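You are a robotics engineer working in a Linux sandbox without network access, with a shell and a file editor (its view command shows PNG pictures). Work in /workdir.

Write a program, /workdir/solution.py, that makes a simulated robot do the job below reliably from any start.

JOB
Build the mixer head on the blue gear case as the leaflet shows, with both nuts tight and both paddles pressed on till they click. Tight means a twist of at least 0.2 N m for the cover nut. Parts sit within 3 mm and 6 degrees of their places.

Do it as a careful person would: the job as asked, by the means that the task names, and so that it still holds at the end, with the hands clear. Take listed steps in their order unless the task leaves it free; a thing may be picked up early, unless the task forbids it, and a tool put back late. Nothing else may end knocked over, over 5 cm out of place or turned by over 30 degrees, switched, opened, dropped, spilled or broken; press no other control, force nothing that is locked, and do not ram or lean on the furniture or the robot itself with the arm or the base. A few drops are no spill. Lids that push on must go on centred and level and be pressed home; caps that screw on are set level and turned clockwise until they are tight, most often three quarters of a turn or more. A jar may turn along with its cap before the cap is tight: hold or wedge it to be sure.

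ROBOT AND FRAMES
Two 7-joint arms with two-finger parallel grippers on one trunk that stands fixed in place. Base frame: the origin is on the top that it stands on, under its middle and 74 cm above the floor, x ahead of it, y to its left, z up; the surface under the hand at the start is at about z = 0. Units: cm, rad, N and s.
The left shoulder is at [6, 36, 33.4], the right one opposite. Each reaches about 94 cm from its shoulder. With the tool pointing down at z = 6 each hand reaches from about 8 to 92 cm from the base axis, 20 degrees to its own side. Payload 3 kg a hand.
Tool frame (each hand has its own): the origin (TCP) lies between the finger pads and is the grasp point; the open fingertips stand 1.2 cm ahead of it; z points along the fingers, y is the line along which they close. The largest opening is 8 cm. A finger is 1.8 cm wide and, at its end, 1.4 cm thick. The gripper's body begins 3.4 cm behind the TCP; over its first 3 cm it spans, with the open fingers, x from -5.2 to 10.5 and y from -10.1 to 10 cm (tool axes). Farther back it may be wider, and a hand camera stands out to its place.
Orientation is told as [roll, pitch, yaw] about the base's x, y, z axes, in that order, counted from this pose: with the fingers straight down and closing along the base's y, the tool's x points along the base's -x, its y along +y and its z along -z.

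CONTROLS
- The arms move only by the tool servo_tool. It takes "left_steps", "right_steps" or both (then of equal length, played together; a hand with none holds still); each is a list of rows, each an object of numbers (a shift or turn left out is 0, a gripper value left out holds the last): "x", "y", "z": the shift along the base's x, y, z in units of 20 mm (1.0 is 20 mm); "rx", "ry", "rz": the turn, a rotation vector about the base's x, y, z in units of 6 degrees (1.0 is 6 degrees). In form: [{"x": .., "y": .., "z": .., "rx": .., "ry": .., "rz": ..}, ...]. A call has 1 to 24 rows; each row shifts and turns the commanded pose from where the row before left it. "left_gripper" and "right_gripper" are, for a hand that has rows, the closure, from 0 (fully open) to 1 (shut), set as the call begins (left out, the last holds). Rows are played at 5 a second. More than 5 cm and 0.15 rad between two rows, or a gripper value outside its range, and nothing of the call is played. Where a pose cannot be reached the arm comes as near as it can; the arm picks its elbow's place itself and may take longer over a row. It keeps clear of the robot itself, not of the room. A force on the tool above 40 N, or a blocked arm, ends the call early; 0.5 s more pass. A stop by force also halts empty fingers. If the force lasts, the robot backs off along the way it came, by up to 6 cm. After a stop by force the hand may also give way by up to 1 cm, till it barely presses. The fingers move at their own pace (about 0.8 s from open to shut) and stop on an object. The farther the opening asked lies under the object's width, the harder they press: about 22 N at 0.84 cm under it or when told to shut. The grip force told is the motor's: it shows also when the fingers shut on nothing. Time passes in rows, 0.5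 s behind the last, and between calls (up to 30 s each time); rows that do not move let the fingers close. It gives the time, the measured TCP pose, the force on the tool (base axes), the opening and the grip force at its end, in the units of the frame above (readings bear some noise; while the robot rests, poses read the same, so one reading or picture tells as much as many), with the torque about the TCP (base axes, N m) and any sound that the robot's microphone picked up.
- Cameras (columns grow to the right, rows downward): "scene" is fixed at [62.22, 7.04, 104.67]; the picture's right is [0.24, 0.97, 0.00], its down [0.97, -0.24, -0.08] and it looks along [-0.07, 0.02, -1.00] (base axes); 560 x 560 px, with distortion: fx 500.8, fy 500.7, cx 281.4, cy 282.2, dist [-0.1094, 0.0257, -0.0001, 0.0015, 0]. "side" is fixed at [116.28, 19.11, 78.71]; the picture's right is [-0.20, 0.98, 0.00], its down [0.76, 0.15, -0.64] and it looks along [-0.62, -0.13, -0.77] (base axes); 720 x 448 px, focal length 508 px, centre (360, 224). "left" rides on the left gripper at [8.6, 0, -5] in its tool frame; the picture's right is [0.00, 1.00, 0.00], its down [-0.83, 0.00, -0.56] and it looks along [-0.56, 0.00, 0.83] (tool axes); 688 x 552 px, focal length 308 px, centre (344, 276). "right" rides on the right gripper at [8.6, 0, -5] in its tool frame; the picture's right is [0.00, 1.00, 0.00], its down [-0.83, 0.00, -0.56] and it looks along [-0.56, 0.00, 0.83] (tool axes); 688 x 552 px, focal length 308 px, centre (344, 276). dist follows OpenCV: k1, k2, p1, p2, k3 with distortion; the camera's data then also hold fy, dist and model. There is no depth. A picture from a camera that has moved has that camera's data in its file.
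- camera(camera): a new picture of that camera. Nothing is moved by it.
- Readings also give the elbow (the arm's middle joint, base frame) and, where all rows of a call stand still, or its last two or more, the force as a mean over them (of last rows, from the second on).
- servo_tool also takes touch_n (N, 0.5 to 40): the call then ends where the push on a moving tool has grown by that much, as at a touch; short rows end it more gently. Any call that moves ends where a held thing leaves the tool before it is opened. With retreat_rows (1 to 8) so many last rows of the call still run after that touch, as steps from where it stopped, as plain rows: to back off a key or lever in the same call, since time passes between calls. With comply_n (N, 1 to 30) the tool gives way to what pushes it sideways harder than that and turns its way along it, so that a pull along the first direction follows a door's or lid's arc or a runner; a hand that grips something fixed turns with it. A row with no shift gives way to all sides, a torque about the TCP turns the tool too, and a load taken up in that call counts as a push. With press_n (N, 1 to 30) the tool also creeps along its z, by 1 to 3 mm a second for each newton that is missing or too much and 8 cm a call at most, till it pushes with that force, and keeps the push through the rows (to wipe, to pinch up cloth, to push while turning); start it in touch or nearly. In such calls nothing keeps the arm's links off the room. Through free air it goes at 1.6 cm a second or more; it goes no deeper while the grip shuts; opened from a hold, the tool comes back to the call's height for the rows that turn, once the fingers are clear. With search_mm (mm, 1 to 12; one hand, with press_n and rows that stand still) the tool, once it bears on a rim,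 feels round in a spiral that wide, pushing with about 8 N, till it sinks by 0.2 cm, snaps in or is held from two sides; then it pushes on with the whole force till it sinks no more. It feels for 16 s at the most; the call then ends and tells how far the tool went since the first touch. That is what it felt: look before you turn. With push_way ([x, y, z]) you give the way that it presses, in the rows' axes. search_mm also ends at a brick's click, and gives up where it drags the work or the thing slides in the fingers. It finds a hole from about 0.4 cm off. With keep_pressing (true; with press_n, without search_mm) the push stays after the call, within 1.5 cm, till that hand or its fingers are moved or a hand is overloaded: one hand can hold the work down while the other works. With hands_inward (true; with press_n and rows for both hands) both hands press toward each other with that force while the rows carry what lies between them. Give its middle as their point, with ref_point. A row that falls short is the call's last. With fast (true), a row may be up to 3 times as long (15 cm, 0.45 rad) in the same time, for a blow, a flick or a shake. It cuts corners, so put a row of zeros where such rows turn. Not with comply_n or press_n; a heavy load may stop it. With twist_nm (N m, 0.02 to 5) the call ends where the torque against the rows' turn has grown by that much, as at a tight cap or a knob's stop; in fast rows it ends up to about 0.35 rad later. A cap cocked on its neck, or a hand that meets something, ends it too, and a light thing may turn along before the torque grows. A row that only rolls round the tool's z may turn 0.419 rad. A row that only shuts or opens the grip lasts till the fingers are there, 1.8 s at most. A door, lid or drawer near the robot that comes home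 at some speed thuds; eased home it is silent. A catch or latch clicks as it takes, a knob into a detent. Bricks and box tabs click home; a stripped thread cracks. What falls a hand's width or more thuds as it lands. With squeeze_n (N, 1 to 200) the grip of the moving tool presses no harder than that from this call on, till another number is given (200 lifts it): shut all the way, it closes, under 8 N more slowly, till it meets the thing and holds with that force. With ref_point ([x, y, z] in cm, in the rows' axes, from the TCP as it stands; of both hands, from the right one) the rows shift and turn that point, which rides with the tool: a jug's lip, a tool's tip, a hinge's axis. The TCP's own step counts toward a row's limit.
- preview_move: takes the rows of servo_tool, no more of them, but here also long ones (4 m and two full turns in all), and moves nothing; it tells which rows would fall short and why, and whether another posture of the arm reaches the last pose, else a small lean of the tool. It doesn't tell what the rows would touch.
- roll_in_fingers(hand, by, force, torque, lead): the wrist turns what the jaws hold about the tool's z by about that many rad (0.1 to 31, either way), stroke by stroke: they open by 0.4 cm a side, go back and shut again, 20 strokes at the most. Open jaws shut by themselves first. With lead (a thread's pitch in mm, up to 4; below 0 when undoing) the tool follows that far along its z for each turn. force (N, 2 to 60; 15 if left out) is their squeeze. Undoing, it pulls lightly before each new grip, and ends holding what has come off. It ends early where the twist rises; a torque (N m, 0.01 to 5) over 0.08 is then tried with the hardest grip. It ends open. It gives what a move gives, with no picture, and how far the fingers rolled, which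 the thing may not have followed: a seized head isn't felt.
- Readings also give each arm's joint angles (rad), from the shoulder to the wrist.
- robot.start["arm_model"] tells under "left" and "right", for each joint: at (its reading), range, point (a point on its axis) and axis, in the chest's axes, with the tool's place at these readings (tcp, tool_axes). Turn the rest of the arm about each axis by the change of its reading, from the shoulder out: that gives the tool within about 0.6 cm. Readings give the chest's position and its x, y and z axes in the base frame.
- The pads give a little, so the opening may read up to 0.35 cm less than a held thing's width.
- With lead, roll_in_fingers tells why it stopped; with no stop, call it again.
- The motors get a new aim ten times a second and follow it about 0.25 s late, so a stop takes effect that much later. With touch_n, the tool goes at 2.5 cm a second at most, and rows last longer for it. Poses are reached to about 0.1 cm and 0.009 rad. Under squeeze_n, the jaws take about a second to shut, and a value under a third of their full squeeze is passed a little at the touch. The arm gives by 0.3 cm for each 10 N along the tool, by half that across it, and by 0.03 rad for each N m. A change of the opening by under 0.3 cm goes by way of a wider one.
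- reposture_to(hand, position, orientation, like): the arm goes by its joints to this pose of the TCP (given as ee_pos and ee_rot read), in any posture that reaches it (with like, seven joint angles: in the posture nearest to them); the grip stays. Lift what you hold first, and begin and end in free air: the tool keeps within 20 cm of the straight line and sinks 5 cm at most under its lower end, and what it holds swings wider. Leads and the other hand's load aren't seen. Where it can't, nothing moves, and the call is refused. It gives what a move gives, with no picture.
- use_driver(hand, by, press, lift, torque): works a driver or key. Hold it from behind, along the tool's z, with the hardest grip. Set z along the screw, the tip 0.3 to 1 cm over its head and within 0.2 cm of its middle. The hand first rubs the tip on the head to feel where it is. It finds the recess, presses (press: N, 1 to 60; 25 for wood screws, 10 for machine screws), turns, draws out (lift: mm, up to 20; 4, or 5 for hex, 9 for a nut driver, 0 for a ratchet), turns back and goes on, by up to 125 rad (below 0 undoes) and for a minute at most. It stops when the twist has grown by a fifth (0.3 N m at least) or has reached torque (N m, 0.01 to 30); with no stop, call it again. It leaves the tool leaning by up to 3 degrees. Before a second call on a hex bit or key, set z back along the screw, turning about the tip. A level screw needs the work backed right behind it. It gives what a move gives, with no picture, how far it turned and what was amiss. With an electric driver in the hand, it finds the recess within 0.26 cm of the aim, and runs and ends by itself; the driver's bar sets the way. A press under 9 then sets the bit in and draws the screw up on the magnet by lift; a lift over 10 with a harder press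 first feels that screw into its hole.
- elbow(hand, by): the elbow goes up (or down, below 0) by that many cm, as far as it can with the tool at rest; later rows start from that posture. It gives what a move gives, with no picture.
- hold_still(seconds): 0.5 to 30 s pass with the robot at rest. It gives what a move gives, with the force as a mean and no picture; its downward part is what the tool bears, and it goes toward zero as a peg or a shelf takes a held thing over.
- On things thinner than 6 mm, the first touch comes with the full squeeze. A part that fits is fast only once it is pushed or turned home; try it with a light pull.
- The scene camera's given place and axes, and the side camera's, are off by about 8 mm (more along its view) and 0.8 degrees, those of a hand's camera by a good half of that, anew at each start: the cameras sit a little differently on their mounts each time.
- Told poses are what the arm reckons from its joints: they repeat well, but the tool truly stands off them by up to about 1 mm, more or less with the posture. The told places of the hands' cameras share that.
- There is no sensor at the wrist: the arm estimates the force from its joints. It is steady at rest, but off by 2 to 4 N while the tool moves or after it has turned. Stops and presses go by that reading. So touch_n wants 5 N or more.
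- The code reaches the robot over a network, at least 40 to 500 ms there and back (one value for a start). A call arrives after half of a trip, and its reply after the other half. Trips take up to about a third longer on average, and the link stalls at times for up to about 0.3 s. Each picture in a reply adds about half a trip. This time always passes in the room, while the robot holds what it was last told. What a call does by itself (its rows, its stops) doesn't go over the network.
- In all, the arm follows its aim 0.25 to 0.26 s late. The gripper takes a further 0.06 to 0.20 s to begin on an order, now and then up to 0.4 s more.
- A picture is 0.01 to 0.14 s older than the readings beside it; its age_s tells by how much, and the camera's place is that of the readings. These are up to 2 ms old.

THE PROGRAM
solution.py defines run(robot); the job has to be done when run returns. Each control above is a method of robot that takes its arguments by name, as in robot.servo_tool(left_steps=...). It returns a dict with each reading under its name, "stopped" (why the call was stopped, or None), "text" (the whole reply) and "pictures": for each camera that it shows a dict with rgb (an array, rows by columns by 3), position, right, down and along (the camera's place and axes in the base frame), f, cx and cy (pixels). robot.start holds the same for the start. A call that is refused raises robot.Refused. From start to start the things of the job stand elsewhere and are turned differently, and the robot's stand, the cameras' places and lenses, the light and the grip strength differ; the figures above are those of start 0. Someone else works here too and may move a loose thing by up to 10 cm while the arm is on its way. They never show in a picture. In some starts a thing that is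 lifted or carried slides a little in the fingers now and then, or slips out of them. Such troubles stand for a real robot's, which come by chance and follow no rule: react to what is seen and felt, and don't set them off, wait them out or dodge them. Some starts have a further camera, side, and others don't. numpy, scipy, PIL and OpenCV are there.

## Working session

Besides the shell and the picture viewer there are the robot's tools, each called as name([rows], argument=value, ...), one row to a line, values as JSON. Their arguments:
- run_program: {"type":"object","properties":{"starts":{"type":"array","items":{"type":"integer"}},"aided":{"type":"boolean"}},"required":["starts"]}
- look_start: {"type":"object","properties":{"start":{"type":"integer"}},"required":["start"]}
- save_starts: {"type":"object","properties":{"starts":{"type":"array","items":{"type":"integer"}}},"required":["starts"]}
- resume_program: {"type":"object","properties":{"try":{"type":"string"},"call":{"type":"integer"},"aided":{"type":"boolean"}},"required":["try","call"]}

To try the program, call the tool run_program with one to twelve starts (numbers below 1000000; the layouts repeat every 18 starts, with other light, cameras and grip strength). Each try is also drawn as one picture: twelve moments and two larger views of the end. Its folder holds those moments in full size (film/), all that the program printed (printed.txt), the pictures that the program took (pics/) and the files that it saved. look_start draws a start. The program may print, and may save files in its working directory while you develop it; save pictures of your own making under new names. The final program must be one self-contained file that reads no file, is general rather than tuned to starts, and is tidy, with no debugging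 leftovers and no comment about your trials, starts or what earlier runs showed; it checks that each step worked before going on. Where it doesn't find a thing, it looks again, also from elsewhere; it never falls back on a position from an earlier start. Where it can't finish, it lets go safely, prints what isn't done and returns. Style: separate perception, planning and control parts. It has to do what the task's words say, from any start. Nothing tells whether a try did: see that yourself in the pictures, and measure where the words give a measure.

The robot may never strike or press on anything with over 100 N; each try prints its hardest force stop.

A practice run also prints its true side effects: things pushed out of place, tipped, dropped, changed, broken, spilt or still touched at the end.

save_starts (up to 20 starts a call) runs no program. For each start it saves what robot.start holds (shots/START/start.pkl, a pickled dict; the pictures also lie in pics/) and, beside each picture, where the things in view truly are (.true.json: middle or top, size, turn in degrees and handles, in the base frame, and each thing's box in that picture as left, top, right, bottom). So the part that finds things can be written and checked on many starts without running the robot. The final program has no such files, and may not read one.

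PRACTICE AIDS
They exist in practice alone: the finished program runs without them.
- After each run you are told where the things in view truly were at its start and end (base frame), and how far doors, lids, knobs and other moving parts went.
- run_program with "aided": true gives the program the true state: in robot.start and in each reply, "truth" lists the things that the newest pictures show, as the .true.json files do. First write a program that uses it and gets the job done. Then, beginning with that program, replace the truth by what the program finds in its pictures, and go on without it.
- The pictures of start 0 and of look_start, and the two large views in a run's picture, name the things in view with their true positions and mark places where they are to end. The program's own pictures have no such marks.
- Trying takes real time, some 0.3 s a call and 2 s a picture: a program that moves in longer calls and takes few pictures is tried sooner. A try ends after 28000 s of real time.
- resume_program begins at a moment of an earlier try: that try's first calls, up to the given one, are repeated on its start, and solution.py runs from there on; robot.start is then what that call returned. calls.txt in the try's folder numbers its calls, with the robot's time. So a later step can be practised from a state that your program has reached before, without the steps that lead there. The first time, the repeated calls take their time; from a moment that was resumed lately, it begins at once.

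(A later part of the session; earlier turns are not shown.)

```bash
cd /workdir && cp -r src src_draft5 && cat src/30_edges.py src/35_search.py src/40_finder.py
```

```text
# ======================================================================================================================
# Perception
# ======================================================================================================================

@dataclass
class Outline:
    """The visible edges of a shape in one view: points and tangents on the shape, pixels and normals in the picture."""
    points: np.ndarray
    tangents: np.ndarray
    pixels: np.ndarray
    normals: np.ndarray


class View:
    """A picture, freed of distortion, with the pose of its camera."""
    DIRECTIONS = 8

    def __init__(self, picture):
        self.rgb = np.ascontiguousarray(picture["rgb"][..., :3])
        self.focal = np.array([picture["f"], picture.get("fy", picture["f"])], float)
        self.centre = np.array([picture["cx"], picture["cy"]]) - 0.5
        self.size = np.array(self.rgb.shape[1::-1])
        if np.any(picture.get("dist", 0)):
            matrix = np.array([[self.focal[0], 0, self.centre[0]], [0, self.focal[1], self.centre[1]], [0, 0, 1]])
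            self.rgb = cv2.undistort(self.rgb, matrix, np.asarray(picture["dist"], float))
        axes = np.column_stack([picture["right"], picture["down"], picture["along"]])
        self.told = self.pose = make_pose(picture["position"], Rotation.from_matrix(axes).as_matrix())
        self.covered = np.zeros(self.rgb.shape[:2], bool)
        self.screens = []
        self.tool = None

    @property
    def eye(self):
        return self.pose[:3, 3]

    @lru_cache(5)
    def tones(self):
        """The colours on a scale on which edges in the dark count about as much as edges in the light."""
        return cv2.GaussianBlur(20 * np.sqrt(self.rgb.astype(np.float32) + 8), (0, 0), 0.6)

    @cached_property
    def blurred(self):
        return cv2.GaussianBlur(self.rgb, (0, 0), 0.8)

    @cached_property
    def table_colour(self):
        pixels = self.project(grid(np.arange(5, 90, 1.5), np.arange(-25, 25, 1.5), [0]))
        samples = self.blurred[self.index(pixels[self.shows(pixels)])] + 6.0
        samples = samples[np.ptp(np.log(samples), axis=1) < 0.3]
        return np.median(samples if len(samples) > 20 else self.blurred.reshape(-1, 3) + 6.0, 0)

    def colours(self, index):
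        """How much red and blue outweigh green, and the lightness: logarithms, counted from those of the table."""
        logs = np.log((self.blurred[index] + 6.0) / self.table_colour)
        return logs @ np.array([[1, 0, 1 / 3], [-1, -1, 1 / 3], [0, 1, 1 / 3]])

    def busy(self):
        """From 0 where the picture is plain to 1 on clear edges."""
        return np.clip(self.responses(0).max(0).astype(np.float32) / 100 - 1.3, 0, 1)

    def gradients(self):
        return [cv2.Sobel(self.tones(), cv2.CV_32F, dx, 1 - dx, scale=1 / 8) for dx in (1, 0)]

    @cached_property
    def faint(self):
        """The contrast of an edge that just stands out from the grain."""
        across, down = (g[::3, ::3] for g in self.gradients())
        return max(2.0, 2.8 * float(np.percentile(np.sqrt(np.mean(across ** 2 + down ** 2, -1)), 40)))

    @lru_cache(14)
    def responses(self, slack):
        """For each edge direction, a map from 0 to 255 of how clearly such an edge passes within `slack` pixels."""
        if slack:
            kernel = cv2.getStructuringElement(cv2.MORPH_ELLIPSE, (2 * slack + 1,) * 2)
            return np.array([cv2.dilate(layer, kernel) for layer in self.responses(0)])
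        across, down = self.gradients()
        mean = np.full((1, 3), 1 / 3, np.float32)
        xx, xy, yy = (cv2.transform(m, mean) for m in (across * across, across * down, down * down))
        layers = np.zeros((self.DIRECTIONS, *xx.shape), np.uint8)
        for layer, (c, s, _) in zip(layers, heading(np.arange(self.DIRECTIONS) * np.pi / self.DIRECTIONS).tolist()):
            energy = np.maximum(c * c * xx + 2 * c * s * xy + s * s * yy, 0)
            layer[:] = 255 * energy / (energy + 4 * np.maximum(xx + yy - energy, 0) + self.faint ** 2)
        return layers

    def direction(self, normals):
        return np.round(np.arctan2(normals[..., 1], normals[..., 0]) / np.pi * self.DIRECTIONS).astype(int) % self.DIRECTIONS

    def to_pixels(self, in_camera):
        return in_camera[..., :2] / np.maximum(in_camera[..., 2:], 0.1) * self.focal + self.centre

    def project(self, points):
        return self.to_pixels(apply(inverse(self.pose), points))

    def on_level(self, pixels, height):
        """Where the rays through these pixels meet the level plane at that height."""
        flat = (np.asarray(pixels, float) - self.centre) / self.focal
        rays = flat @ self.pose[:3, :2].T + self.pose[:3, 2]
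        return self.eye + rays * (height - self.eye[2]) / np.minimum(rays[..., 2:], -1e-3)

    def index(self, pixels):
        whole = np.clip(pixels + 0.5, 0, self.size - 1).astype(np.int32)
        return whole[..., 1], whole[..., 0]

    def cover(self, centres, radii):
        """Blanks out what these balls hide."""
        mask = self.covered.astype(np.uint8)
        for centre, radius in zip(apply(inverse(self.pose), centres), radii):
            if centre[2] > radius:
                cv2.circle(mask, self.to_pixels(centre).astype(int).tolist(), int(radius * self.focal[0] / centre[2]), 1, -1)
        self.covered = mask.astype(bool)

    def shows(self, pixels):
        return np.all((pixels > 2) & (pixels < self.size - 3), -1) & ~self.covered[self.index(pixels)]

    def sees(self, points, screens=()):
        seen = self.shows(self.project(points))
        for screen in (*self.screens, *screens):
            seen[seen] = ~screen.hides(points[seen], self.eye)
        return seen

    def outline(self, shape, in_camera, spacing=2.0, screens=()):
        """The shape's edges, `spacing` pixels apart, as far as the screening things leave them in sight."""
        eye = inverse(in_camera)[:3, 3]
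        points, tangents = shape.visible_edges(eye, spacing * norm(eye - shape.middle) / self.focal[0])
        pixels = self.to_pixels(apply(in_camera, points))
        seen = self.sees(apply(self.pose @ in_camera, points), screens)
        points, tangents, pixels = points[seen], tangents[seen], pixels[seen]
        ways = unit(self.to_pixels(apply(in_camera, points + 0.01 * tangents)) - pixels)
        return Outline(points, tangents, pixels, ways[:, ::-1] * (1, -1))

    def nearest_edges(self, outline, reach):
        """For each point of the outline, the offset along its normal of the likeliest edge, and how clear that is."""
        if not len(outline.pixels):
            return np.zeros(0), np.zeros(0)
        offsets = np.arange(-reach - 1, reach + 1.1, 0.5)
        taps = (outline.pixels[:, None, None] + offsets[:, None] * outline.normals[:, None, None]
                + np.array([-1, 0, 1])[:, None, None] * (outline.normals[:, ::-1] * (1, -1))[:, None, None])
        samples = cv2.remap(self.tones(), taps.reshape(len(taps), -1, 2).astype(np.float32), None, cv2.INTER_LINEAR,
                            borderMode=cv2.BORDER_REPLICATE).reshape(*taps.shape[:3], 3)
        profile = samples.mean(1)
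        across = np.mean((profile[:, 2:] - profile[:, :-2]) ** 2, -1)
        sideways = np.mean((samples[:, 2, 2:-2] - samples[:, 0, 2:-2]) ** 2, -1) / 4
        before, here, after = np.sqrt([across[:, :-2], across[:, 1:-1], across[:, 2:]])
        clear = ((here > before) & (here >= after)) * here ** 2 / (here ** 2 + 4 * sideways + self.faint ** 2)
        merit = clear * np.sqrt(here) * np.exp(-(offsets[2:-2] / reach) ** 2 * 1.5)
        best = np.arange(len(merit)), merit.argmax(1)
        bend = np.maximum(2 * here[best] - before[best] - after[best], 1e-6)
        return offsets[2:-2][best[1]] + np.clip(0.25 * (after[best] - before[best]) / bend, -0.5, 0.5), clear[best]


def adjust(terms, doubts, reaches, start=None):
    """Finds the parameters that lay model edges on picture edges.

    Each term is (view, shape, function from the parameters to the shape's pose in that camera, screens). The doubts
    tell how far from zero each parameter is expected to lie; the reaches, how far edges are sought in each round.
    """
    doubts = np.asarray(doubts, float)
    free = np.flatnonzero(doubts)
    values = np.zeros(len(doubts)) if start is None else np.array(start, float)
    for reach in reaches:
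        slopes, offsets, clarity = [], [], []
        for view, shape, pose_of, screens in terms:
            outline = view.outline(shape, pose_of(values), 2.0 if reach < 3 else 3.5, screens)
            found = view.nearest_edges(outline, reach)
            nudged = [view.to_pixels(apply(pose_of(values + 1e-5 * step), outline.points))
                      for step in np.eye(len(values))[free]]
            slopes.append(np.sum((np.array(nudged) - outline.pixels) * outline.normals, -1).T / 1e-5)
            offsets.append(found[0])
            clarity.append(found[1])
        slopes, offsets, clarity = np.vstack(slopes), np.concatenate(offsets), np.concatenate(clarity)
        step = np.zeros(len(free))
        for scale in (0.6 * reach, 0.4 * reach, 0.3 * reach, 0.3 * reach):
            weights = 0.2 * clarity ** 2 / (1 + ((offsets - slopes @ step) / scale) ** 2) ** 2
            step = np.linalg.solve((slopes.T * weights) @ slopes + np.diag(doubts[free] ** -2),
                                   (slopes.T * weights) @ offsets - values[free] / doubts[free] ** 2)
        values[free] += step
    return values


def refine(shape, pose, views, doubts, reaches=(5, 3, 2, 1.5, 1.5), screens=(), frame=None):
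    """Improves a pose by shifts along and turns about the axes of `frame` (the base's, at the shape, by default)."""
    frame = make_pose(pose[:3, 3]) if frame is None else frame
    in_frame = inverse(frame) @ pose

    def placer(before):
        return lambda values: before @ make_pose(values[:3], rotation(values[3:])) @ in_frame

    terms = [(view, shape, placer(inverse(view.pose) @ frame), screens) for view in views]
    return placer(frame)(adjust(terms, doubts, reaches))


def support(shape, pose, views, screens=()):
    """The share of the shape's visible edges that the pictures bear out."""
    shares = [np.zeros(1)]
    for view in views:
        offsets, clarity = view.nearest_edges(view.outline(shape, inverse(view.pose) @ pose, 2.0, screens), 1.5)
        shares.append(clarity * np.exp(-0.5 * offsets ** 2))
    return float(np.concatenate(shares).mean())



def search(shape, poses, shifts, views, slack, screens=()):
    """Of all poses at all shifts, the one whose edges meet the pictures' best, give or take `slack`, and its score."""
    hits, counts = np.zeros((len(poses), len(shifts))), np.zeros((len(poses), 1))
    middle = apply(poses[0], shape.middle)
    for view in views:
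        to_camera = inverse(view.pose)
        scale = view.focal[0] / norm(view.eye - middle)
        responses = view.responses(int(np.clip(slack * scale + 0.5, 0, 5)))
        offsets = (shifts @ view.pose[:3, :3]).T[..., None].astype(np.float32)
        samples = np.vstack([apply(pose, shape.flesh[:30]) for pose in poses])
        in_the_way = [screen for screen in screens if screen.hides(samples, view.eye).any()]
        for i, pose in enumerate(poses):
            outline = view.outline(shape, to_camera @ pose, max(2.5, shape.span * scale / 10), in_the_way)
            x, y, depth = apply(to_camera @ pose, outline.points).T[:, None].astype(np.float32) + offsets
            column, row = (np.clip(side / depth * float(focal) + float(centre + 0.5), 0, int(size) - 1).astype(np.int32)
                           for side, focal, centre, size in zip((x, y), view.focal, view.centre, view.size))
            hits[i] += responses[view.direction(outline.normals), row, column].sum(1) / 255
            counts[i] += len(outline.points)
    scores = hits / (counts + 10)
    pose, shift = np.unravel_index(scores.argmax(), scores.shape)
    return moved(poses[pose], shifts[shift]), scores.max()


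def best_match(shape, poses, radius, step, views, screens=(), rise=0.0):
    """The best of the poses when each may shift level by up to `radius` and upward by up to `rise`, and its score."""
    shifts = grid(either_way(radius, step), either_way(radius, step), np.arange(0, rise + 0.01, 1.5 * step))
    return search(shape, poses, shifts[norm(shifts[:, :2]) <= radius + step / 2], views, step / 2, screens)


def find_blue(view):
    """Where the picture shows a blue patch as large as the case, or None."""
    xs, ys = np.arange(10, 95, 0.5), np.arange(-60, 60, 0.5)
    points = grid(xs, ys, [3.5])
    pixels = view.project(points)
    blue = np.clip((view.colours(view.index(pixels)) @ (-0.5, 1, 0) - 0.1) / 0.15, 0, 1) * view.shows(pixels)
    kernel = cv2.getStructuringElement(cv2.MORPH_ELLIPSE, (27, 27)).astype(float)
    filling = cv2.filter2D(blue.reshape(len(xs), len(ys)), -1, kernel / kernel.sum())
    return points[filling.argmax()] * (1, 1, 0) if filling.max() > 0.4 else None


def find_leaflet(view, case):
    """The pose of the printed board that faces the case, or None."""
    def on_board(across, up):
        return grid(across, up, [0]) @ np.array([[21, 0, 0], [0, 15.4, 26.5], [0, 0, 0]]) - 9.65 * Y

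    wide, high = np.linspace(-0.95, 0.95, 16), np.linspace(0.03, 0.97, 12)
    rims = [on_board(wide, [0]), on_board(wide, [1]), on_board([-1], high), on_board([1], high)]
    face = on_board(wide[1::2], high[1::2])
    red, blue, lightness = np.moveaxis(view.colours(...), -1, 0)
    paper = cv2.dilate(((red > blue + 0.12) & (lightness > 0)).astype(np.uint8), np.ones((7, 7), np.uint8))
    printed = cv2.dilate(view.busy(), np.ones((13, 13), np.uint8))
    responses = view.responses(4)
    best, found = 0.4, None
    for yaw in np.arange(0, TURN, 0.04):
        axes = rotation(yaw * Z)
        places = case + grid(np.arange(-30, 30, 1.2), np.arange(18, 50, 1.2), [0]) @ axes.T
        tallies = []
        for points in (*rims, face):
            pixels = view.project(places[:, None] + points @ axes.T)
            shown, index = view.shows(pixels), view.index(pixels)
            direction = view.direction((pixels[:, -1:] - pixels[:, :1])[..., ::-1] * (1, -1))
            marks = paper[index] * printed[index] if points is face else (responses[(direction, *index)] / 255) ** 2
            tallies.append(np.mean(np.where(shown, marks, 0.4), 1))
        scores = np.sqrt(np.mean(tallies[:4], 0) * tallies[4])
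        if scores.max() > best:
            best, found = scores.max(), make_pose(places[scores.argmax()], axes)
    return None if found is None else refine(BOARD, found, [view], [1, 1, 0, 0, 0, 0.05], (7, 5, 3))


def fit_case(pose, view):
    """The case as a camera sees it whose true place isn't known yet."""
    sight = apply(pose, CASE.middle) - view.eye
    poses = [moved(pose, share * sight) for share in np.arange(-0.08, 0.09, 0.01)]
    pose, _ = best_match(PLATED_CASE, poses, 1.2, 0.15, [view])
    fits = [refine(PLATED_CASE, moved(pose, share * sight), [view], [0.5, 0.5, 0.6, 0.01, 0.01, 0.04])
            for share in (-0.015, 0, 0.015)]
    return max(fits, key=lambda fit: support(PLATED_CASE, fit, [view]))


def find_case(near, view):
    """The pose of the case from one close picture, or None."""
    pose, _ = best_match(PLATED_CASE, [upright(*near[:2], 0, yaw) for yaw in np.arange(0, np.pi, 0.06)], 6, 0.4, [view])
    fits = [fit_case(pose @ upright(0, 0, 0, turn), view) for turn in (0, TURN / 4)]
    best = max(fits, key=lambda fit: support(PLATED_CASE, fit, [view]))
    return best if support(CASE, best, [view]) > 0.4 else None


def calibrate(views, case, mount_doubts, case_doubts):
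    """How a camera truly sits on its mount, and the pose of the case, from pictures of the case."""
    def mount_of(values):
        return make_pose(values[:3], rotation(values[3:6]))

    def case_of(values):
        return upright(*(case[:2, 3] + values[6:8]), 0, yaw_of(case) + values[8])

    def placer(view):
        return lambda values: inverse(view.told @ mount_of(values)) @ case_of(values)

    def misfits(shares):
        return np.r_[shares, np.ravel([apply(placer(view)(shares * doubts), CASE.skin) - apply(fit, CASE.skin)
                                       for view, fit in zip(views, fits)])]

    doubts = np.r_[mount_doubts, case_doubts]
    fits = [inverse(view.pose) @ fit_case(best_match(PLATED_CASE, [case], 5, 0.4, [view])[0], view) for view in views]
    rough = least_squares(misfits, np.zeros(9), loss="soft_l1").x * doubts
    values = adjust([(view, CASE, placer(view), ()) for view in views], doubts, (4, 3, 2, 1.5, 1.5, 1.5), rough)
    return mount_of(values), case_of(values)


def colours_at(points, views, screens=()):
    """The hues and the lightness that the pictures show at the points."""
    samples = [np.zeros((1, 3))]
    for view in views:
        samples.append(view.colours(view.index(view.project(points[view.sees(points, screens)]))))
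    return np.vstack(samples)


def colour_match(kind, colours):
    """From 0 to 1, how well each colour suits the kind, be it paled by glare or deepened by shade."""
    hues, lightness, expected = colours[..., :2], colours[..., 2], np.array(kind.hues)
    strength = np.clip(hues @ expected / (expected @ expected), 0.45, 1.6)
    off_hue = np.maximum(0, norm(hues - strength[..., None] * expected) - 0.08) / 0.15
    return 1 / (1 + off_hue ** 2 + (lightness - np.clip(lightness, *kind.lightness)) ** 2)


def likeness(kind, pose, views, screens=()):
    """From 0 to 1, how well edges and colour bear out a part of that kind at that pose."""
    flesh = apply(pose, kind.shape.flesh)
    in_sight = max([view.sees(flesh, screens).mean() for view in views], default=0)
    colour = np.median(colours_at(flesh, views, screens), 0)
    return support(kind.shape, pose, views, screens) * colour_match(kind, colour) * min(1, in_sight / 0.5)


def best_views(views, point, screens, count=3):
    """Close views of the point from different sides."""
    around = point + grid((-1.5, 1.5), (-1.5, 1.5), (1, 3))
    merits = np.array([view.sees(around, screens).mean() ** 3 / norm(view.eye - point) for view in views])
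    sights, chosen = unit([view.eye - point for view in views]), []
    while len(chosen) < count and merits.max() > 0.002:
        chosen.append(views[merits.argmax()])
        merits *= np.minimum(1, norm(sights - sights[merits.argmax()]) / 0.6) ** 0.5
    return chosen


def levels_near(point, things):
    """The heights of the surfaces round a point, on which something could lie."""
    probes = point * (1, 1, 0) + grid((-1.2, 0, 1.2), (-1.2, 0, 1.2), np.arange(0.05, 9, 0.1))
    solid = np.any([thing.distance(probes) < 0 for thing in things], 0)
    tops, counts = np.unique(np.max(((probes[:, 2] + 0.05) * solid).reshape(9, -1), 1), return_counts=True)
    return tops[counts >= min(3, counts.max())]


class Finder:
    """Finds parts within an area, in pictures of the hand cameras."""
    CELL = 0.25
    BEYOND_DOUBT, SURE, LIKELY = 0.6, 0.48, 0.35

    def __init__(self, views, area, known):
        self.views, self.known = views, list(known)
        self.corner = area.min(0) * (1, 1, 0) - (8, 8, 0)
        self.size = np.ceil(np.ptp(area, axis=0)[:2] + 16).astype(int)
        cells = self.cells(self.CELL, 0)
        self.inside = cKDTree(area[:, :2]).query(cells[..., :2], distance_upper_bound=3)[0] < 3
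        self.inside &= np.all([thing.distance(cells + 2 * Z) > 0 for thing in known if thing.berth], 0)
        self.map = np.max([self.edge_map(height + 0.4) for height in np.unique(area[:, 2])], 0)

    def cells(self, width, height):
        xs, ys = (np.arange(width / 2, length, width) for length in self.size)
        return self.corner + grid(xs, ys, [height]).reshape(len(xs), len(ys), 3)

    def edge_map(self, height):
        """For each cell of the level plane at that height, how far the pictures agree that there are edges."""
        fine, coarse = self.cells(self.CELL, height), self.cells(1, height).reshape(-1, 3)
        sums, weights = np.zeros((2, *fine.shape[:2]))
        for view in self.views:
            distances = norm(coarse - view.eye)
            weight = (view.sees(coarse, self.known) * (distances < 48) / distances ** 2).reshape(self.size)
            if weight.any():
                weight = cv2.resize(weight, fine.shape[1::-1], interpolation=cv2.INTER_NEAREST)
                edges = cv2.dilate(view.busy(), np.ones((3, 3)))[view.index(view.project(fine))]
                sums += weight * np.log(cv2.GaussianBlur(edges, (0, 0), 1.2) + 0.03)
                weights += weight
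        return (np.exp(sums / (weights + 1e-12)) * (weights > 0)).astype(np.float32)

    def drawing(self, shape, pose, corner, size, width):
        """The shape's edges from above, as an image like the map."""
        image = np.zeros(size, np.float32)
        points = apply(pose, shape.visible_edges(apply(inverse(pose), pose[:3, 3] + (1, 1, 500)), self.CELL)[0])
        for cell in ((points - corner) / self.CELL).astype(int):
            cv2.circle(image, cell[1::-1].tolist(), round(width / 2 / self.CELL), 1, -1)
        return image

    def peaks(self, image, least):
        """The points at which the image is highest, and their cells, best first."""
        tops = (image >= cv2.dilate(image, np.ones((7, 7)))) & (image > least) & self.inside
        cells = np.argwhere(tops)[np.argsort(-image[tops])]
        return [(self.corner + np.append((cell + 0.5) * self.CELL, 0), tuple(cell)) for cell in cells]

    def fit(self, kind, poses, radius, views, rise=0.0):
        """The likeness of the best fit near these poses, and the part there."""
        pose, score = best_match(kind.shape, poses, radius, 0.25, views, self.known, rise)
        if score < 0.5:
            return 0.0, None
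        loose = 0.3 if tilt_of(pose) > 0.1 else 0.02
        doubts = [0.3, 0.3, 0.05 + loose, loose / 4, loose / 4, 0.15 if kind.period or loose > 0.1 else 0]
        pose = refine(kind.shape, pose, views, doubts, (4, 3, 2, 1.5), self.known)
        part, score = Part(kind.shape, pose, kind=kind), likeness(kind, pose, views, self.known)
        if loose > 0.1 and score > 0.3:
            part.pose, score = max((pose, score), locate(part, views, self.known, 0.5), key=lambda fit: fit[1])
        witnesses = sum(view.sees(apply(part.pose, kind.shape.flesh), self.known).mean() > 0.3 for view in views)
        return (0.0, None) if self.clashes(part) else (score * (1 if witnesses > 1 else 0.7), part)

    def find_large(self, kind):
        yaws, side = np.arange(0, kind.period + 0.01, 0.12), int(2 * kind.shape.span / self.CELL) // 2 * 2 + 9
        patterns = [self.drawing(kind.shape, upright(0, 0, 0, yaw), -side * self.CELL / 2, (side, side), 0.5) for yaw in yaws]
        matches = np.array([cv2.filter2D(self.map, -1, (p - p.mean() / 2) / p.sum()) for p in patterns])
        fits = [(0.0, None)]
        for point, cell in self.peaks(matches.max(0), 0.2)[:6]:
            yaw, views = yaws[matches[(..., *cell)].argmax()], best_views(self.views, point, self.known)
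            poses = [upright(*point[:2], level, yaw + turn) for turn in ((-0.1, 0, 0.1) if kind.period else (0,))
                     for level in levels_near(point, self.known)]
            fits.append(self.fit(kind, poses, 0.75, views))
        return max(fits, key=lambda fit: fit[0])

    def fit_small(self, kinds, point, stance):
        """The best fit at the point among parts that are "upright", "at rest" on a level surface or "propped" anyhow."""
        levels, fits = levels_near(point, self.known), [(0.0, None)]
        views = best_views(self.views, point + levels.max() * Z, self.known, 4 if stance == "propped" else 3)
        colours = colours_at(point + grid(*[np.linspace(-1.2, 1.2, 7)] * 2, levels + 0.6), views, self.known)
        for kind in [kind for kind in dict.fromkeys(kinds) if np.mean(colour_match(kind, colours) > 0.8) > 0.06]:
            tilts = {"upright": [0], "at rest": [0, *kind.tumbles], "propped": np.linspace(0, np.pi, 17)}[stance]
            spins = np.arange(0, np.pi, TURN / 8) if stance == "propped" and kind.period > 1 else [0]
            for tilt in tilts:
                lying = 0 < tilt < np.pi
                turns = grid(np.arange(0, TURN, 0.2), spins) if lying else grid(np.arange(0, kind.period + 0.01, 0.1), [0])
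                poses = [resting(kind.shape, point + level * Z, tilt, *turn) for turn in turns for level in levels]
                rise = 3.5 * (stance == "propped" and levels.max() > 2)
                fits.append(self.fit(kind, poses, 1 + kind.shape.span * (0.4 if lying else 0.2), views, rise))
        return max(fits, key=lambda fit: fit[0])

    def clashes(self, part):
        flesh = apply(part.pose, part.shape.flesh)
        return any(np.mean(thing.distance(flesh) < 0.1) > 0.25 for thing in self.known)

    def spots(self):
        """Places with edges, those first that no known thing accounts for."""
        explained = np.max([self.drawing(thing.shape, thing.pose, self.corner, self.map.shape, 1.5) for thing in self.known], 0)
        unexplained = cv2.GaussianBlur(self.map * (1 - 0.6 * explained), (0, 0), 0.75 / self.CELL)
        return [point for point, _ in self.peaks(unexplained, 0.22)[:60]]

    def find(self, kinds, nooks=None, refuted=()):
        """As many parts of these kinds as there are to be seen. A kind is listed once for each part that is sought.

        With `nooks`, points where a part is easily missed, the search is thorough and takes doubtful finds too,
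        the less readily the more often a find was `refuted` there.
        """
        wanted, found, doubtful = list(kinds), [], []

        def offer(score, part, least):
            if part is not None and part.kind in wanted and not self.clashes(part):
                if score - 0.06 * min(3, sum(norm(part.middle - point) < 2 for point in refuted)) < least:
                    doubtful.append((score, part))
                    return
                part.pose = settled(part, self.known)
                wanted.remove(part.kind)
                found.append(part)
                self.known.append(part)

        for kind in [kind for kind in wanted if kind.shape.span > 6]:
            offer(*self.find_large(kind), self.LIKELY)
        clear, faint = np.split(np.reshape(self.spots(), (-1, 3)), [len(kinds) + 3])
        rounds = [(clear, "upright"), (clear, "at rest"), (faint, "upright"), (faint, "at rest")]
        for spots, stance in rounds + [(clear[:2] if nooks is None else [*clear, *nooks], "propped")]:
            for point in spots:
                small = [kind for kind in wanted if kind.shape.span < 6]
                taken = any(thing.shape.span < 6 and norm((thing.middle - point)[:2]) < 1.7 for thing in self.known)
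                if small and (stance == "propped" or not taken):
                    score, part = self.fit_small(small, point, stance)
                    offer(score - 0.05 * (stance == "propped"), part, self.BEYOND_DOUBT if stance == "upright" else self.SURE)
        for score, part in sorted(doubtful, key=lambda fit: -fit[0]):
            offer(score, part, self.SURE if nooks is None else self.LIKELY)
        return found
```

```bash
cd /workdir && cat src/45_track.py src/50_chain.py src/55_routes.py
```

```text
def locate(part, views, screens, radius):
    """The pose of a part that rests about where it was last seen, and its likeness there."""
    kind, lying = part.kind, np.sin(tilt_of(part.pose)) > 0.04
    loose = 0.1 * (lying and len(views) > 1)
    across = unit(np.cross(part.pose[:3, 2], Z))
    poses = [moved(part.pose, rise * Z, turn * Z + tilt * across, part.middle) for turn, tilt, rise in
             grid(either_way(0.2 * bool(kind.period or lying), 0.1), either_way(loose, 0.05), either_way(2 * loose, 0.1))]
    pose, _ = best_match(part.shape, poses, radius, max(0.08, radius / 10), views, screens)
    doubts = [0.3, 0.3, loose, loose / 3, loose / 3, 0.15 * (len(poses) > 1)]
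    pose = refine(part.shape, pose, views, doubts, (4, 3, 2, 1.5, 1.5), screens)
    return pose, likeness(kind, pose, views, screens)


def settled(part, things):
    """The pose of a part that was seen about at rest, set truly so on the surface under it."""
    tilt = tilt_of(part.pose)
    rest = min((0, *part.kind.tumbles), key=lambda rest: abs(rest - tilt))
    pose = moved(part.pose, turn=(tilt - rest) * unit(np.cross(part.pose[:3, 2], Z)), about=part.middle)
    drop = min(apply(pose, part.shape.skin)[:, 2].min() - levels_near(part.middle, things), key=abs)
    return moved(pose, -drop * Z) if abs(tilt - rest) < (0.12 if rest else 0.06) and abs(drop) < 0.4 else part.pose


def pose_in_hand(load, view, screens):
    """The pose in the tool frame of a part that is still held as it was gripped, and its support in the picture."""
    spin = 0.06 * bool(load.kind.period)
    poses = [view.tool @ load.pose @ upright(0, 0, 0, turn) for turn in either_way(spin, 0.03)]
    shifts = grid(either_way(0.12, 0.04), either_way(0.21, 0.03), [0]) @ view.tool[:3, :3].T
    pose, _ = search(load.shape, poses, shifts, [view], 0, screens)
    pose = refine(load.shape, pose, [view], [0.1, 0.1, 0, 0.01, 0, spin], (3, 2, 1.5, 1.5), screens, view.tool)
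    return inverse(view.tool) @ pose, support(load.shape, pose, [view], screens)


def pose_after_slide(load, view):
    """The pose in the tool frame of a part that may have slid and turned between the fingers, and its support."""
    fits, to_fingertips = [], FINGER_TIP - 0.3 - apply(load.pose, load.shape.skin)[:, 2].min()
    for swing, slide, drop, coarseness in ((0.36, 0.9, 1.2, 1), (np.pi, 1.4, 3.5, 2)):
        droops, step = either_way(0.16 * (load.kind is SEALING_RING), 0.02 * coarseness), 0.06 * coarseness
        turns = grid(droops, either_way(swing, 0.04 * coarseness), [0])
        drops = np.arange(0.3 - slide, np.clip(to_fingertips, 0.6, drop), step)
        shifts = grid(either_way(slide, step), either_way(0.1, 0.1), drops) @ view.tool[:3, :3].T
        pose, _ = search(load.shape, view.tool @ make_pose(axes=rotation(turns)) @ load.pose, shifts, [view], 0.8 * step)
        pose = refine(load.shape, pose, [view], [0.3, 0.1, 0.3, 0.03, 0.1, 0.08 * bool(load.kind.period)], frame=view.tool)
        edges, before = (len(view.outline(load.shape, inverse(view.pose) @ at).points) for at in (pose, view.tool @ load.pose))
        fits.append((inverse(view.tool) @ pose, support(load.shape, pose, [view]) * min(1, edges / (0.95 * before + 1))))
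        if fits[-1][1] > 0.45:
            break
    return max(fits, key=lambda fit: fit[1])


def displacement(things, view, screens):
    """How far the things, taken as one, seem shifted in the picture. The arm's reckoning is off by that much."""
    def placer(thing):
        return lambda shift: inverse(view.pose) @ moved(thing.pose, shift)

    terms = [(view, thing.shape, placer(thing), [other for other in (*things, *screens) if other is not thing])
             for thing in things]
    return adjust(terms, [0.08, 0.08, 0.04], (4, 3, 2, 1.5, 1.5))


def on_seat(kind, seat, views, screens):
    """The pose of a part that has been put on its seat, however far down it got, and its support there."""
    tilts = either_way(0.06 * (kind.shape.span > 6), 0.02)
    turns = grid(tilts, tilts, either_way(0.2 * (bool(kind.period) and len(tilts) == 1), 0.05))
    shifts = grid([0], [0], np.arange(-0.06, kind.entry + 0.2, 0.06))
    pose, _ = search(kind.shape, [moved(seat, turn=turn) for turn in turns], shifts, views, 0.04, screens)
    doubts = [0.03, 0.03, 0.2, 0.01, 0.01, 0.1 * bool(kind.period)]
    pose = refine(kind.shape, pose, views, doubts, (3, 2, 1.5, 1.5), screens)
    return pose, support(kind.shape, pose, views, screens)


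# ======================================================================================================================
# Planning
# ======================================================================================================================

TOOL_DOWN = np.diag([-1.0, 1.0, -1.0])


def tool_pose(place):
    """The tool's pose at a place (x, y, z, lean about x, lean about y, yaw)."""
    place = np.asarray(place, float)
    return make_pose(place[..., :3], rotation(place[..., 3:] * (1, 1, 0)) @ rotation(place[..., 3:] * Z) @ TOOL_DOWN)


class Chain:
    """The kinematics of one arm. Every method takes a stack of postures or poses."""

    def __init__(self, model, chest):
        self.rest, self.limits = np.array(model["at"]), np.array(model["range"]).T
        self.limits[0, 5] = -0.1      # farther past the straight wrist, the arm may flip over
        self.points = apply(chest, model["point"])
        self.axes = unit(model["axis"]) @ chest[:3, :3].T
        self.tool = chest @ make_pose(model["tcp"], Rotation.from_matrix(np.array(model["tool_axes"]).T).as_matrix())
        self.crosses = np.array([np.cross(np.eye(3), axis) for axis in self.axes])
        self.shoulder = self.points[0]
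        self.side = np.sign(self.shoulder[1])
        to_middle = (self.limits[:, 6].mean() - self.rest[6]) * np.sign(self.axes[6, 2])
        self.middle_yaw = yaw_of(self.tool[:3, :3] @ TOOL_DOWN) - self.bearing(self.tool[:3, 3]) + to_middle
        self.links, self.balls = self.fill_links()

    def fill_links(self):
        """Balls that fill the upper arm, elbow, forearm and wrist at rest, and the joint that carries each."""
        shoulder, _, top, elbow, wrist, _, _ = self.points
        back = self.axes[4] * np.sign(self.axes[4] @ (elbow - wrist))
        inward = -self.side * self.axes[5]
        filling = [(2, shoulder + t * unit(top - shoulder), 6.5) for t in (22, 28)]
        filling += [(2, elbow + t * self.axes[3], 6.5) for t in (-6, 0, 6)]
        filling += [(4, wrist + t * back + s * inward, radius) for t, s, radius in (
            (34, 0, 6.2), (28, 0, 6.2), (22, 1, 6), (16, 6, 4.5), (11, 8.5, 4), (6, 8.5, 4.6),
            (0, 8, 5.5), (0, 4, 5.5), (0, -0.5, 5.5))]
        return np.array([f[0] for f in filling]), np.array([[*f[1], f[2]] for f in filling])

    def bearing(self, points):
        return np.arctan2(points[..., 1] - self.shoulder[1], points[..., 0] - self.shoulder[0])

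    def swing(self, places):
        """How far the tool is turned from where the last joint is in the middle of its range."""
        return places[..., 5] - self.bearing(places) - self.middle_yaw

    def place_of(self, poses):
        """Undoes tool_pose, with the yaw counted as the last joint has to turn."""
        axes = poses[..., :3, :3] @ TOOL_DOWN
        lean = unit(np.cross(Z, axes[..., 2])) * np.arccos(np.clip(axes[..., 2:, 2], -1, 1))
        level = rotation(-lean) @ axes
        middle = self.bearing(poses[..., :3, 3]) + self.middle_yaw
        lean[..., 2] = middle + wrap(np.arctan2(level[..., 1, 0], level[..., 0, 0]) - middle)
        return np.concatenate([poses[..., :3, 3], lean], -1)

    def motions(self, postures):
        """How each link has moved from rest."""
        angles = (postures - self.rest)[..., None, None]
        turns = np.eye(3) + np.sin(angles) * self.crosses + (1 - np.cos(angles)) * (self.crosses @ self.crosses)
        motions = make_pose(self.points - (turns @ self.points[..., None])[..., 0], turns)
        for joint in range(1, 7):
            motions[..., joint, :, :] = motions[..., joint - 1, :, :] @ motions[..., joint, :, :]
        return motions

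    def link_centres(self, postures):
        motions = self.motions(postures)[..., self.links, :3, :]
        return (motions[..., :3] @ self.balls[:, :3, None])[..., 0] + motions[..., 3]

    def step(self, postures, goals):
        """The postures that bring the tool nearer to the goals with the least change, and how far off it was."""
        motions = self.motions(postures)
        tools = motions[:, -1] @ self.tool
        axes = (motions[..., :3, :3] @ self.axes[..., None])[..., 0]
        points = (motions[..., :3, :3] @ self.points[..., None])[..., 0] + motions[..., :3, 3]
        slopes = np.concatenate([np.cross(axes, tools[:, None, :3, 3] - points), 30 * axes], -1)
        errors = np.hstack([goals[:, :3, 3] - tools[:, :3, 3],
                            30 * rotation_vector(goals[:, :3, :3] @ tools[:, :3, :3].transpose(0, 2, 1))])
        change = (slopes @ np.linalg.solve(slopes.transpose(0, 2, 1) @ slopes + np.eye(6), errors[..., None]))[..., 0]
        return np.clip(postures + change, self.limits[0] + 0.03, self.limits[1] - 0.03), norm(errors)

    def follow(self, postures, paths):
        """The postures along each path of tool poses, and whether the arm keeps to it."""
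        postures = np.broadcast_to(postures, (len(paths), 7))
        passed, kept = [], np.ones(len(paths), bool)
        for goals in paths.transpose(1, 0, 2, 3):
            for _ in range(4):
                postures, off = self.step(postures, goals)
            kept &= off < 0.1
            passed.append(postures)
        return np.stack(passed, 1), kept


AMPLE_ROOM = 3.0
ARM_BERTH = 1.0
LOAD_BERTH = 0.95       # room for a carried part to slide in


def room_beside(centres, radii, things):
    """How far each ball stays from the things, as far as that matters."""
    radii = np.broadcast_to(radii, centres.shape[:-1])
    room = np.full(radii.shape, AMPLE_ROOM)
    squares = np.einsum("...i,...i", centres, centres)
    for thing in things:
        middle, span = thing.middle, thing.shape.span + thing.berth + AMPLE_ROOM
        near = squares - 2 * centres @ middle + middle @ middle < (span + radii) ** 2
        if near.any():
            room[near] = np.minimum(room[near], thing.distance(centres[near]) - radii[near] - thing.berth)
    return room


def room_for(centres, radii, things):
    """How far each ball stays from the things and from the table."""
    return np.minimum(room_beside(centres, radii, things), centres[..., 2] - radii)


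def room_for_balls(poses, filling, things):
    return room_for(apply(poses, filling[:, :3]), filling[:, 3], things)


def hand_balls(opening, load=None):
    """Balls that fill the hand and what it holds."""
    held = [] if load is None else [np.insert(apply(load.pose, load.shape.skin), 3, LOAD_BERTH, 1)]
    return np.vstack([finger_balls(opening), HAND_BALLS, *held])


def effort(steps):
    """A length for steps between places that counts turning too."""
    return norm(steps * (1, 1, 1, 20, 20, 12))


def resampled(corners, count):
    lengths = np.concatenate([[0], np.cumsum(effort(np.diff(corners, axis=0)) + 1e-9)])
    return np.column_stack([np.interp(np.linspace(0, lengths[-1], count), lengths, column) for column in corners.T])


def usual_postures(chain, places):
    """The postures at these places with the elbow up, and whether the arm reaches them."""
    bearings = chain.bearing(places)
    starts = np.zeros((len(places), 6))
    starts[:, :3] = chain.shoulder + 50 * heading(bearings) - 8 * Z
    starts[:, 5] = bearings + chain.middle_yaw
    guesses = np.tile([0, 0, 0, 2.3, 0, 0.85, chain.limits[:, 6].mean()], (len(places), 1))
    guesses[:, 0] = bearings * np.sign(chain.axes[0, 2])
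    postures, reached = chain.follow(guesses, tool_pose(np.linspace(starts, places, 8, axis=1)))
    return postures[:, -1], reached


def awkwardness(chain, places, filling, things):
    """A cost for how cramped and strained hand and arm are at each place; infinite where they can't be there."""
    centres, radii = apply(tool_pose(places), filling[:, :3]), filling[:, 3]
    beside = room_beside(centres, radii, things)
    room = np.minimum(beside, centres[..., 2] - radii)
    costs = 6 * np.mean(np.maximum(0, 1.5 - beside[:, radii < 1]) ** 2, 1) + np.maximum(0, 2.5 - room[:, radii >= 1].min(1)) ** 2
    costs += np.maximum(0, 23 - norm((places[:, :3] - chain.shoulder * (1, -1, 1))[:, :2]))
    costs[np.any(room < np.minimum(0.2 * radii, 0.4), 1)] = np.inf
    free = np.isfinite(costs)
    if free.any():
        postures, reached = usual_postures(chain, places[free])
        for_arm = room_for(chain.link_centres(postures), chain.balls[:, 3] + ARM_BERTH, things).min(1)
        leeway = np.minimum(postures - chain.limits[0], chain.limits[1] - postures) / (1, 1, 1, 0.5, 1, 1, 2)
        strain = np.sum(np.maximum(0, 0.3 - leeway) ** 2, 1) * 60 + np.maximum(0, 1.1 - postures[:, 3]) ** 2 * 25
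        costs[free] += np.where(reached & (for_arm > 0), strain + np.maximum(0, 1.5 - for_arm) ** 2, np.inf)
    return costs


def plain_routes(start, goal):
    """Routes by two corners: straight, level before they climb, or up, across and down."""
    routes = [[start, start, goal, goal]]
    for height in (0, 4, 7, 9.5, 12, 15, 20, 26, 33, 42):
        routes.append([start, *[np.r_[end[:2], max(end[2], height), end[3:]] for end in (start, goal)], goal])
    way = goal[:2] - start[:2]
    for before, aside in itertools.product((9, 12, 16, 22, 30), (0, -0.5, 0.5, -1, 1)):
        middle = goal[:2] - min(before, norm(way)) * heading(np.arctan2(way[1], way[0]) + aside * 9 / before)[:2]
        routes.append([start, np.r_[middle, start[2], goal[3:]], np.r_[middle, goal[2:]], goal])
    return np.array(routes)


def roundabout_routes(start, goal, dice, count=120):
    shares = np.sort(dice.choice([0, 0, 0.3, 0.7, 1, 1], (count, 2, 2)), 1).repeat(3, 2)
    corners = start + shares * (goal - start)
    corners[..., :2] += dice.normal(0, 1, (count, 2, 2)) * dice.choice([0, 6, 14], (count, 2, 1))
    corners[..., 2] += dice.exponential(8, (count, 2))
    return np.array([[start, *pair, goal] for pair in corners])


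def arm_gets_through(chain, posture, paths, onward, things):
    """For each path of places, whether the arm can follow it and go on through the `onward` places."""
    tail = np.tile(resampled(np.array([paths[0, -1], paths[0, -1], *onward]), 6), (len(paths), 1, 1))
    postures, kept = chain.follow(posture, tool_pose(np.concatenate([paths, tail], 1)))
    room = room_for(chain.link_centres(postures), chain.balls[:, 3] + ARM_BERTH, things)
    return kept & np.all(room > np.minimum(room[:, :1] - 0.1, 0), (1, 2))


def find_routes(chain, posture, start, goal, filling, things, onward=()):
    """Yields routes that are clear for the hand, and for the arm if its posture is given; short and low ones first."""
    dice = np.random.default_rng(0)
    at_ends = room_for_balls(tool_pose([start, goal]), filling, things).min(0)
    for attempt in range(4):
        routes = roundabout_routes(start, goal, dice) if attempt else plain_routes(start, goal)
        paths = np.array([resampled(route, 60) for route in routes])
        room = room_for_balls(tool_pose(paths), filling, things)
        clear = np.all(room > np.minimum(at_ends - 0.1, 0.9), (1, 2))
        if not clear.any():
            continue
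        routes, paths, room = routes[clear], paths[clear], room[clear]
        kept = np.ones(len(paths), bool) if posture is None else arm_gets_through(chain, posture, paths, onward, things)
        costs = effort(np.diff(routes, axis=1)).sum(1) + 3 * paths[..., 2].mean(1) - 2 * room.min(2).mean(1)
        yield from routes[kept][np.argsort(costs[kept])][:3]


def viewing_place(point, distance, yaw, angle=0.45):
    """The place of the upright tool whose camera has the point that far off, at that angle from straight down."""
    sight = CAMERA + distance * np.array([-np.sin(angle), 0, np.cos(angle)])
    return np.r_[point - rotation(yaw * Z) @ TOOL_DOWN @ sight, 0, 0, yaw]


def in_good_view(pose, points, things):
    """Which points the camera sees well with the tool at that pose."""
    x, y, z = (apply(inverse(pose), points) - CAMERA).T
    seen = (x < 0.03 * z) & (x > -1.05 * z) & (np.abs(y) < 0.85 * np.hypot(x, z)) & (x * x + y * y + z * z < 42 ** 2)
    for thing in things:
        seen[seen] = ~thing.hides(points[seen], apply(pose, CAMERA))
    return seen


def plan_survey(chain, start, points, wanted, things, most):
    """Places from which to see each of the points as often as wanted."""
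    places = grid(np.arange(5, 90, 9), np.arange(-54, 55, 9), (20, 28), [0], [0], (-2.3, -0.8, 0.8, 2.3))
    places = places[cKDTree(points[:, :2]).query(places[:, :2])[0] < 12]
    places[:, 5] += chain.bearing(places) + chain.middle_yaw
    places = places[awkwardness(chain, places, hand_balls(FULL_OPENING), things) < 0.3]
    seen = np.array([in_good_view(pose, points, things) for pose in tool_pose(places)]).reshape(-1, len(points))
    wanted, chosen, ordered = wanted.copy(), [], [start]
    while len(places) and len(chosen) < most:
        gains = seen @ np.maximum(wanted, 0)
        for place in chosen:
            gains[norm(apply(tool_pose(places), [CAMERA])[:, 0] - apply(tool_pose(place), CAMERA)) < 10] = 0
        if gains.max() < 0.015 * len(points):
            break
        chosen.append(places[gains.argmax()])
        wanted -= seen[gains.argmax()]
    while chosen:
        ordered.append(chosen.pop(effort(np.array(chosen) - ordered[-1]).argmin()))
    return ordered[1:]
```

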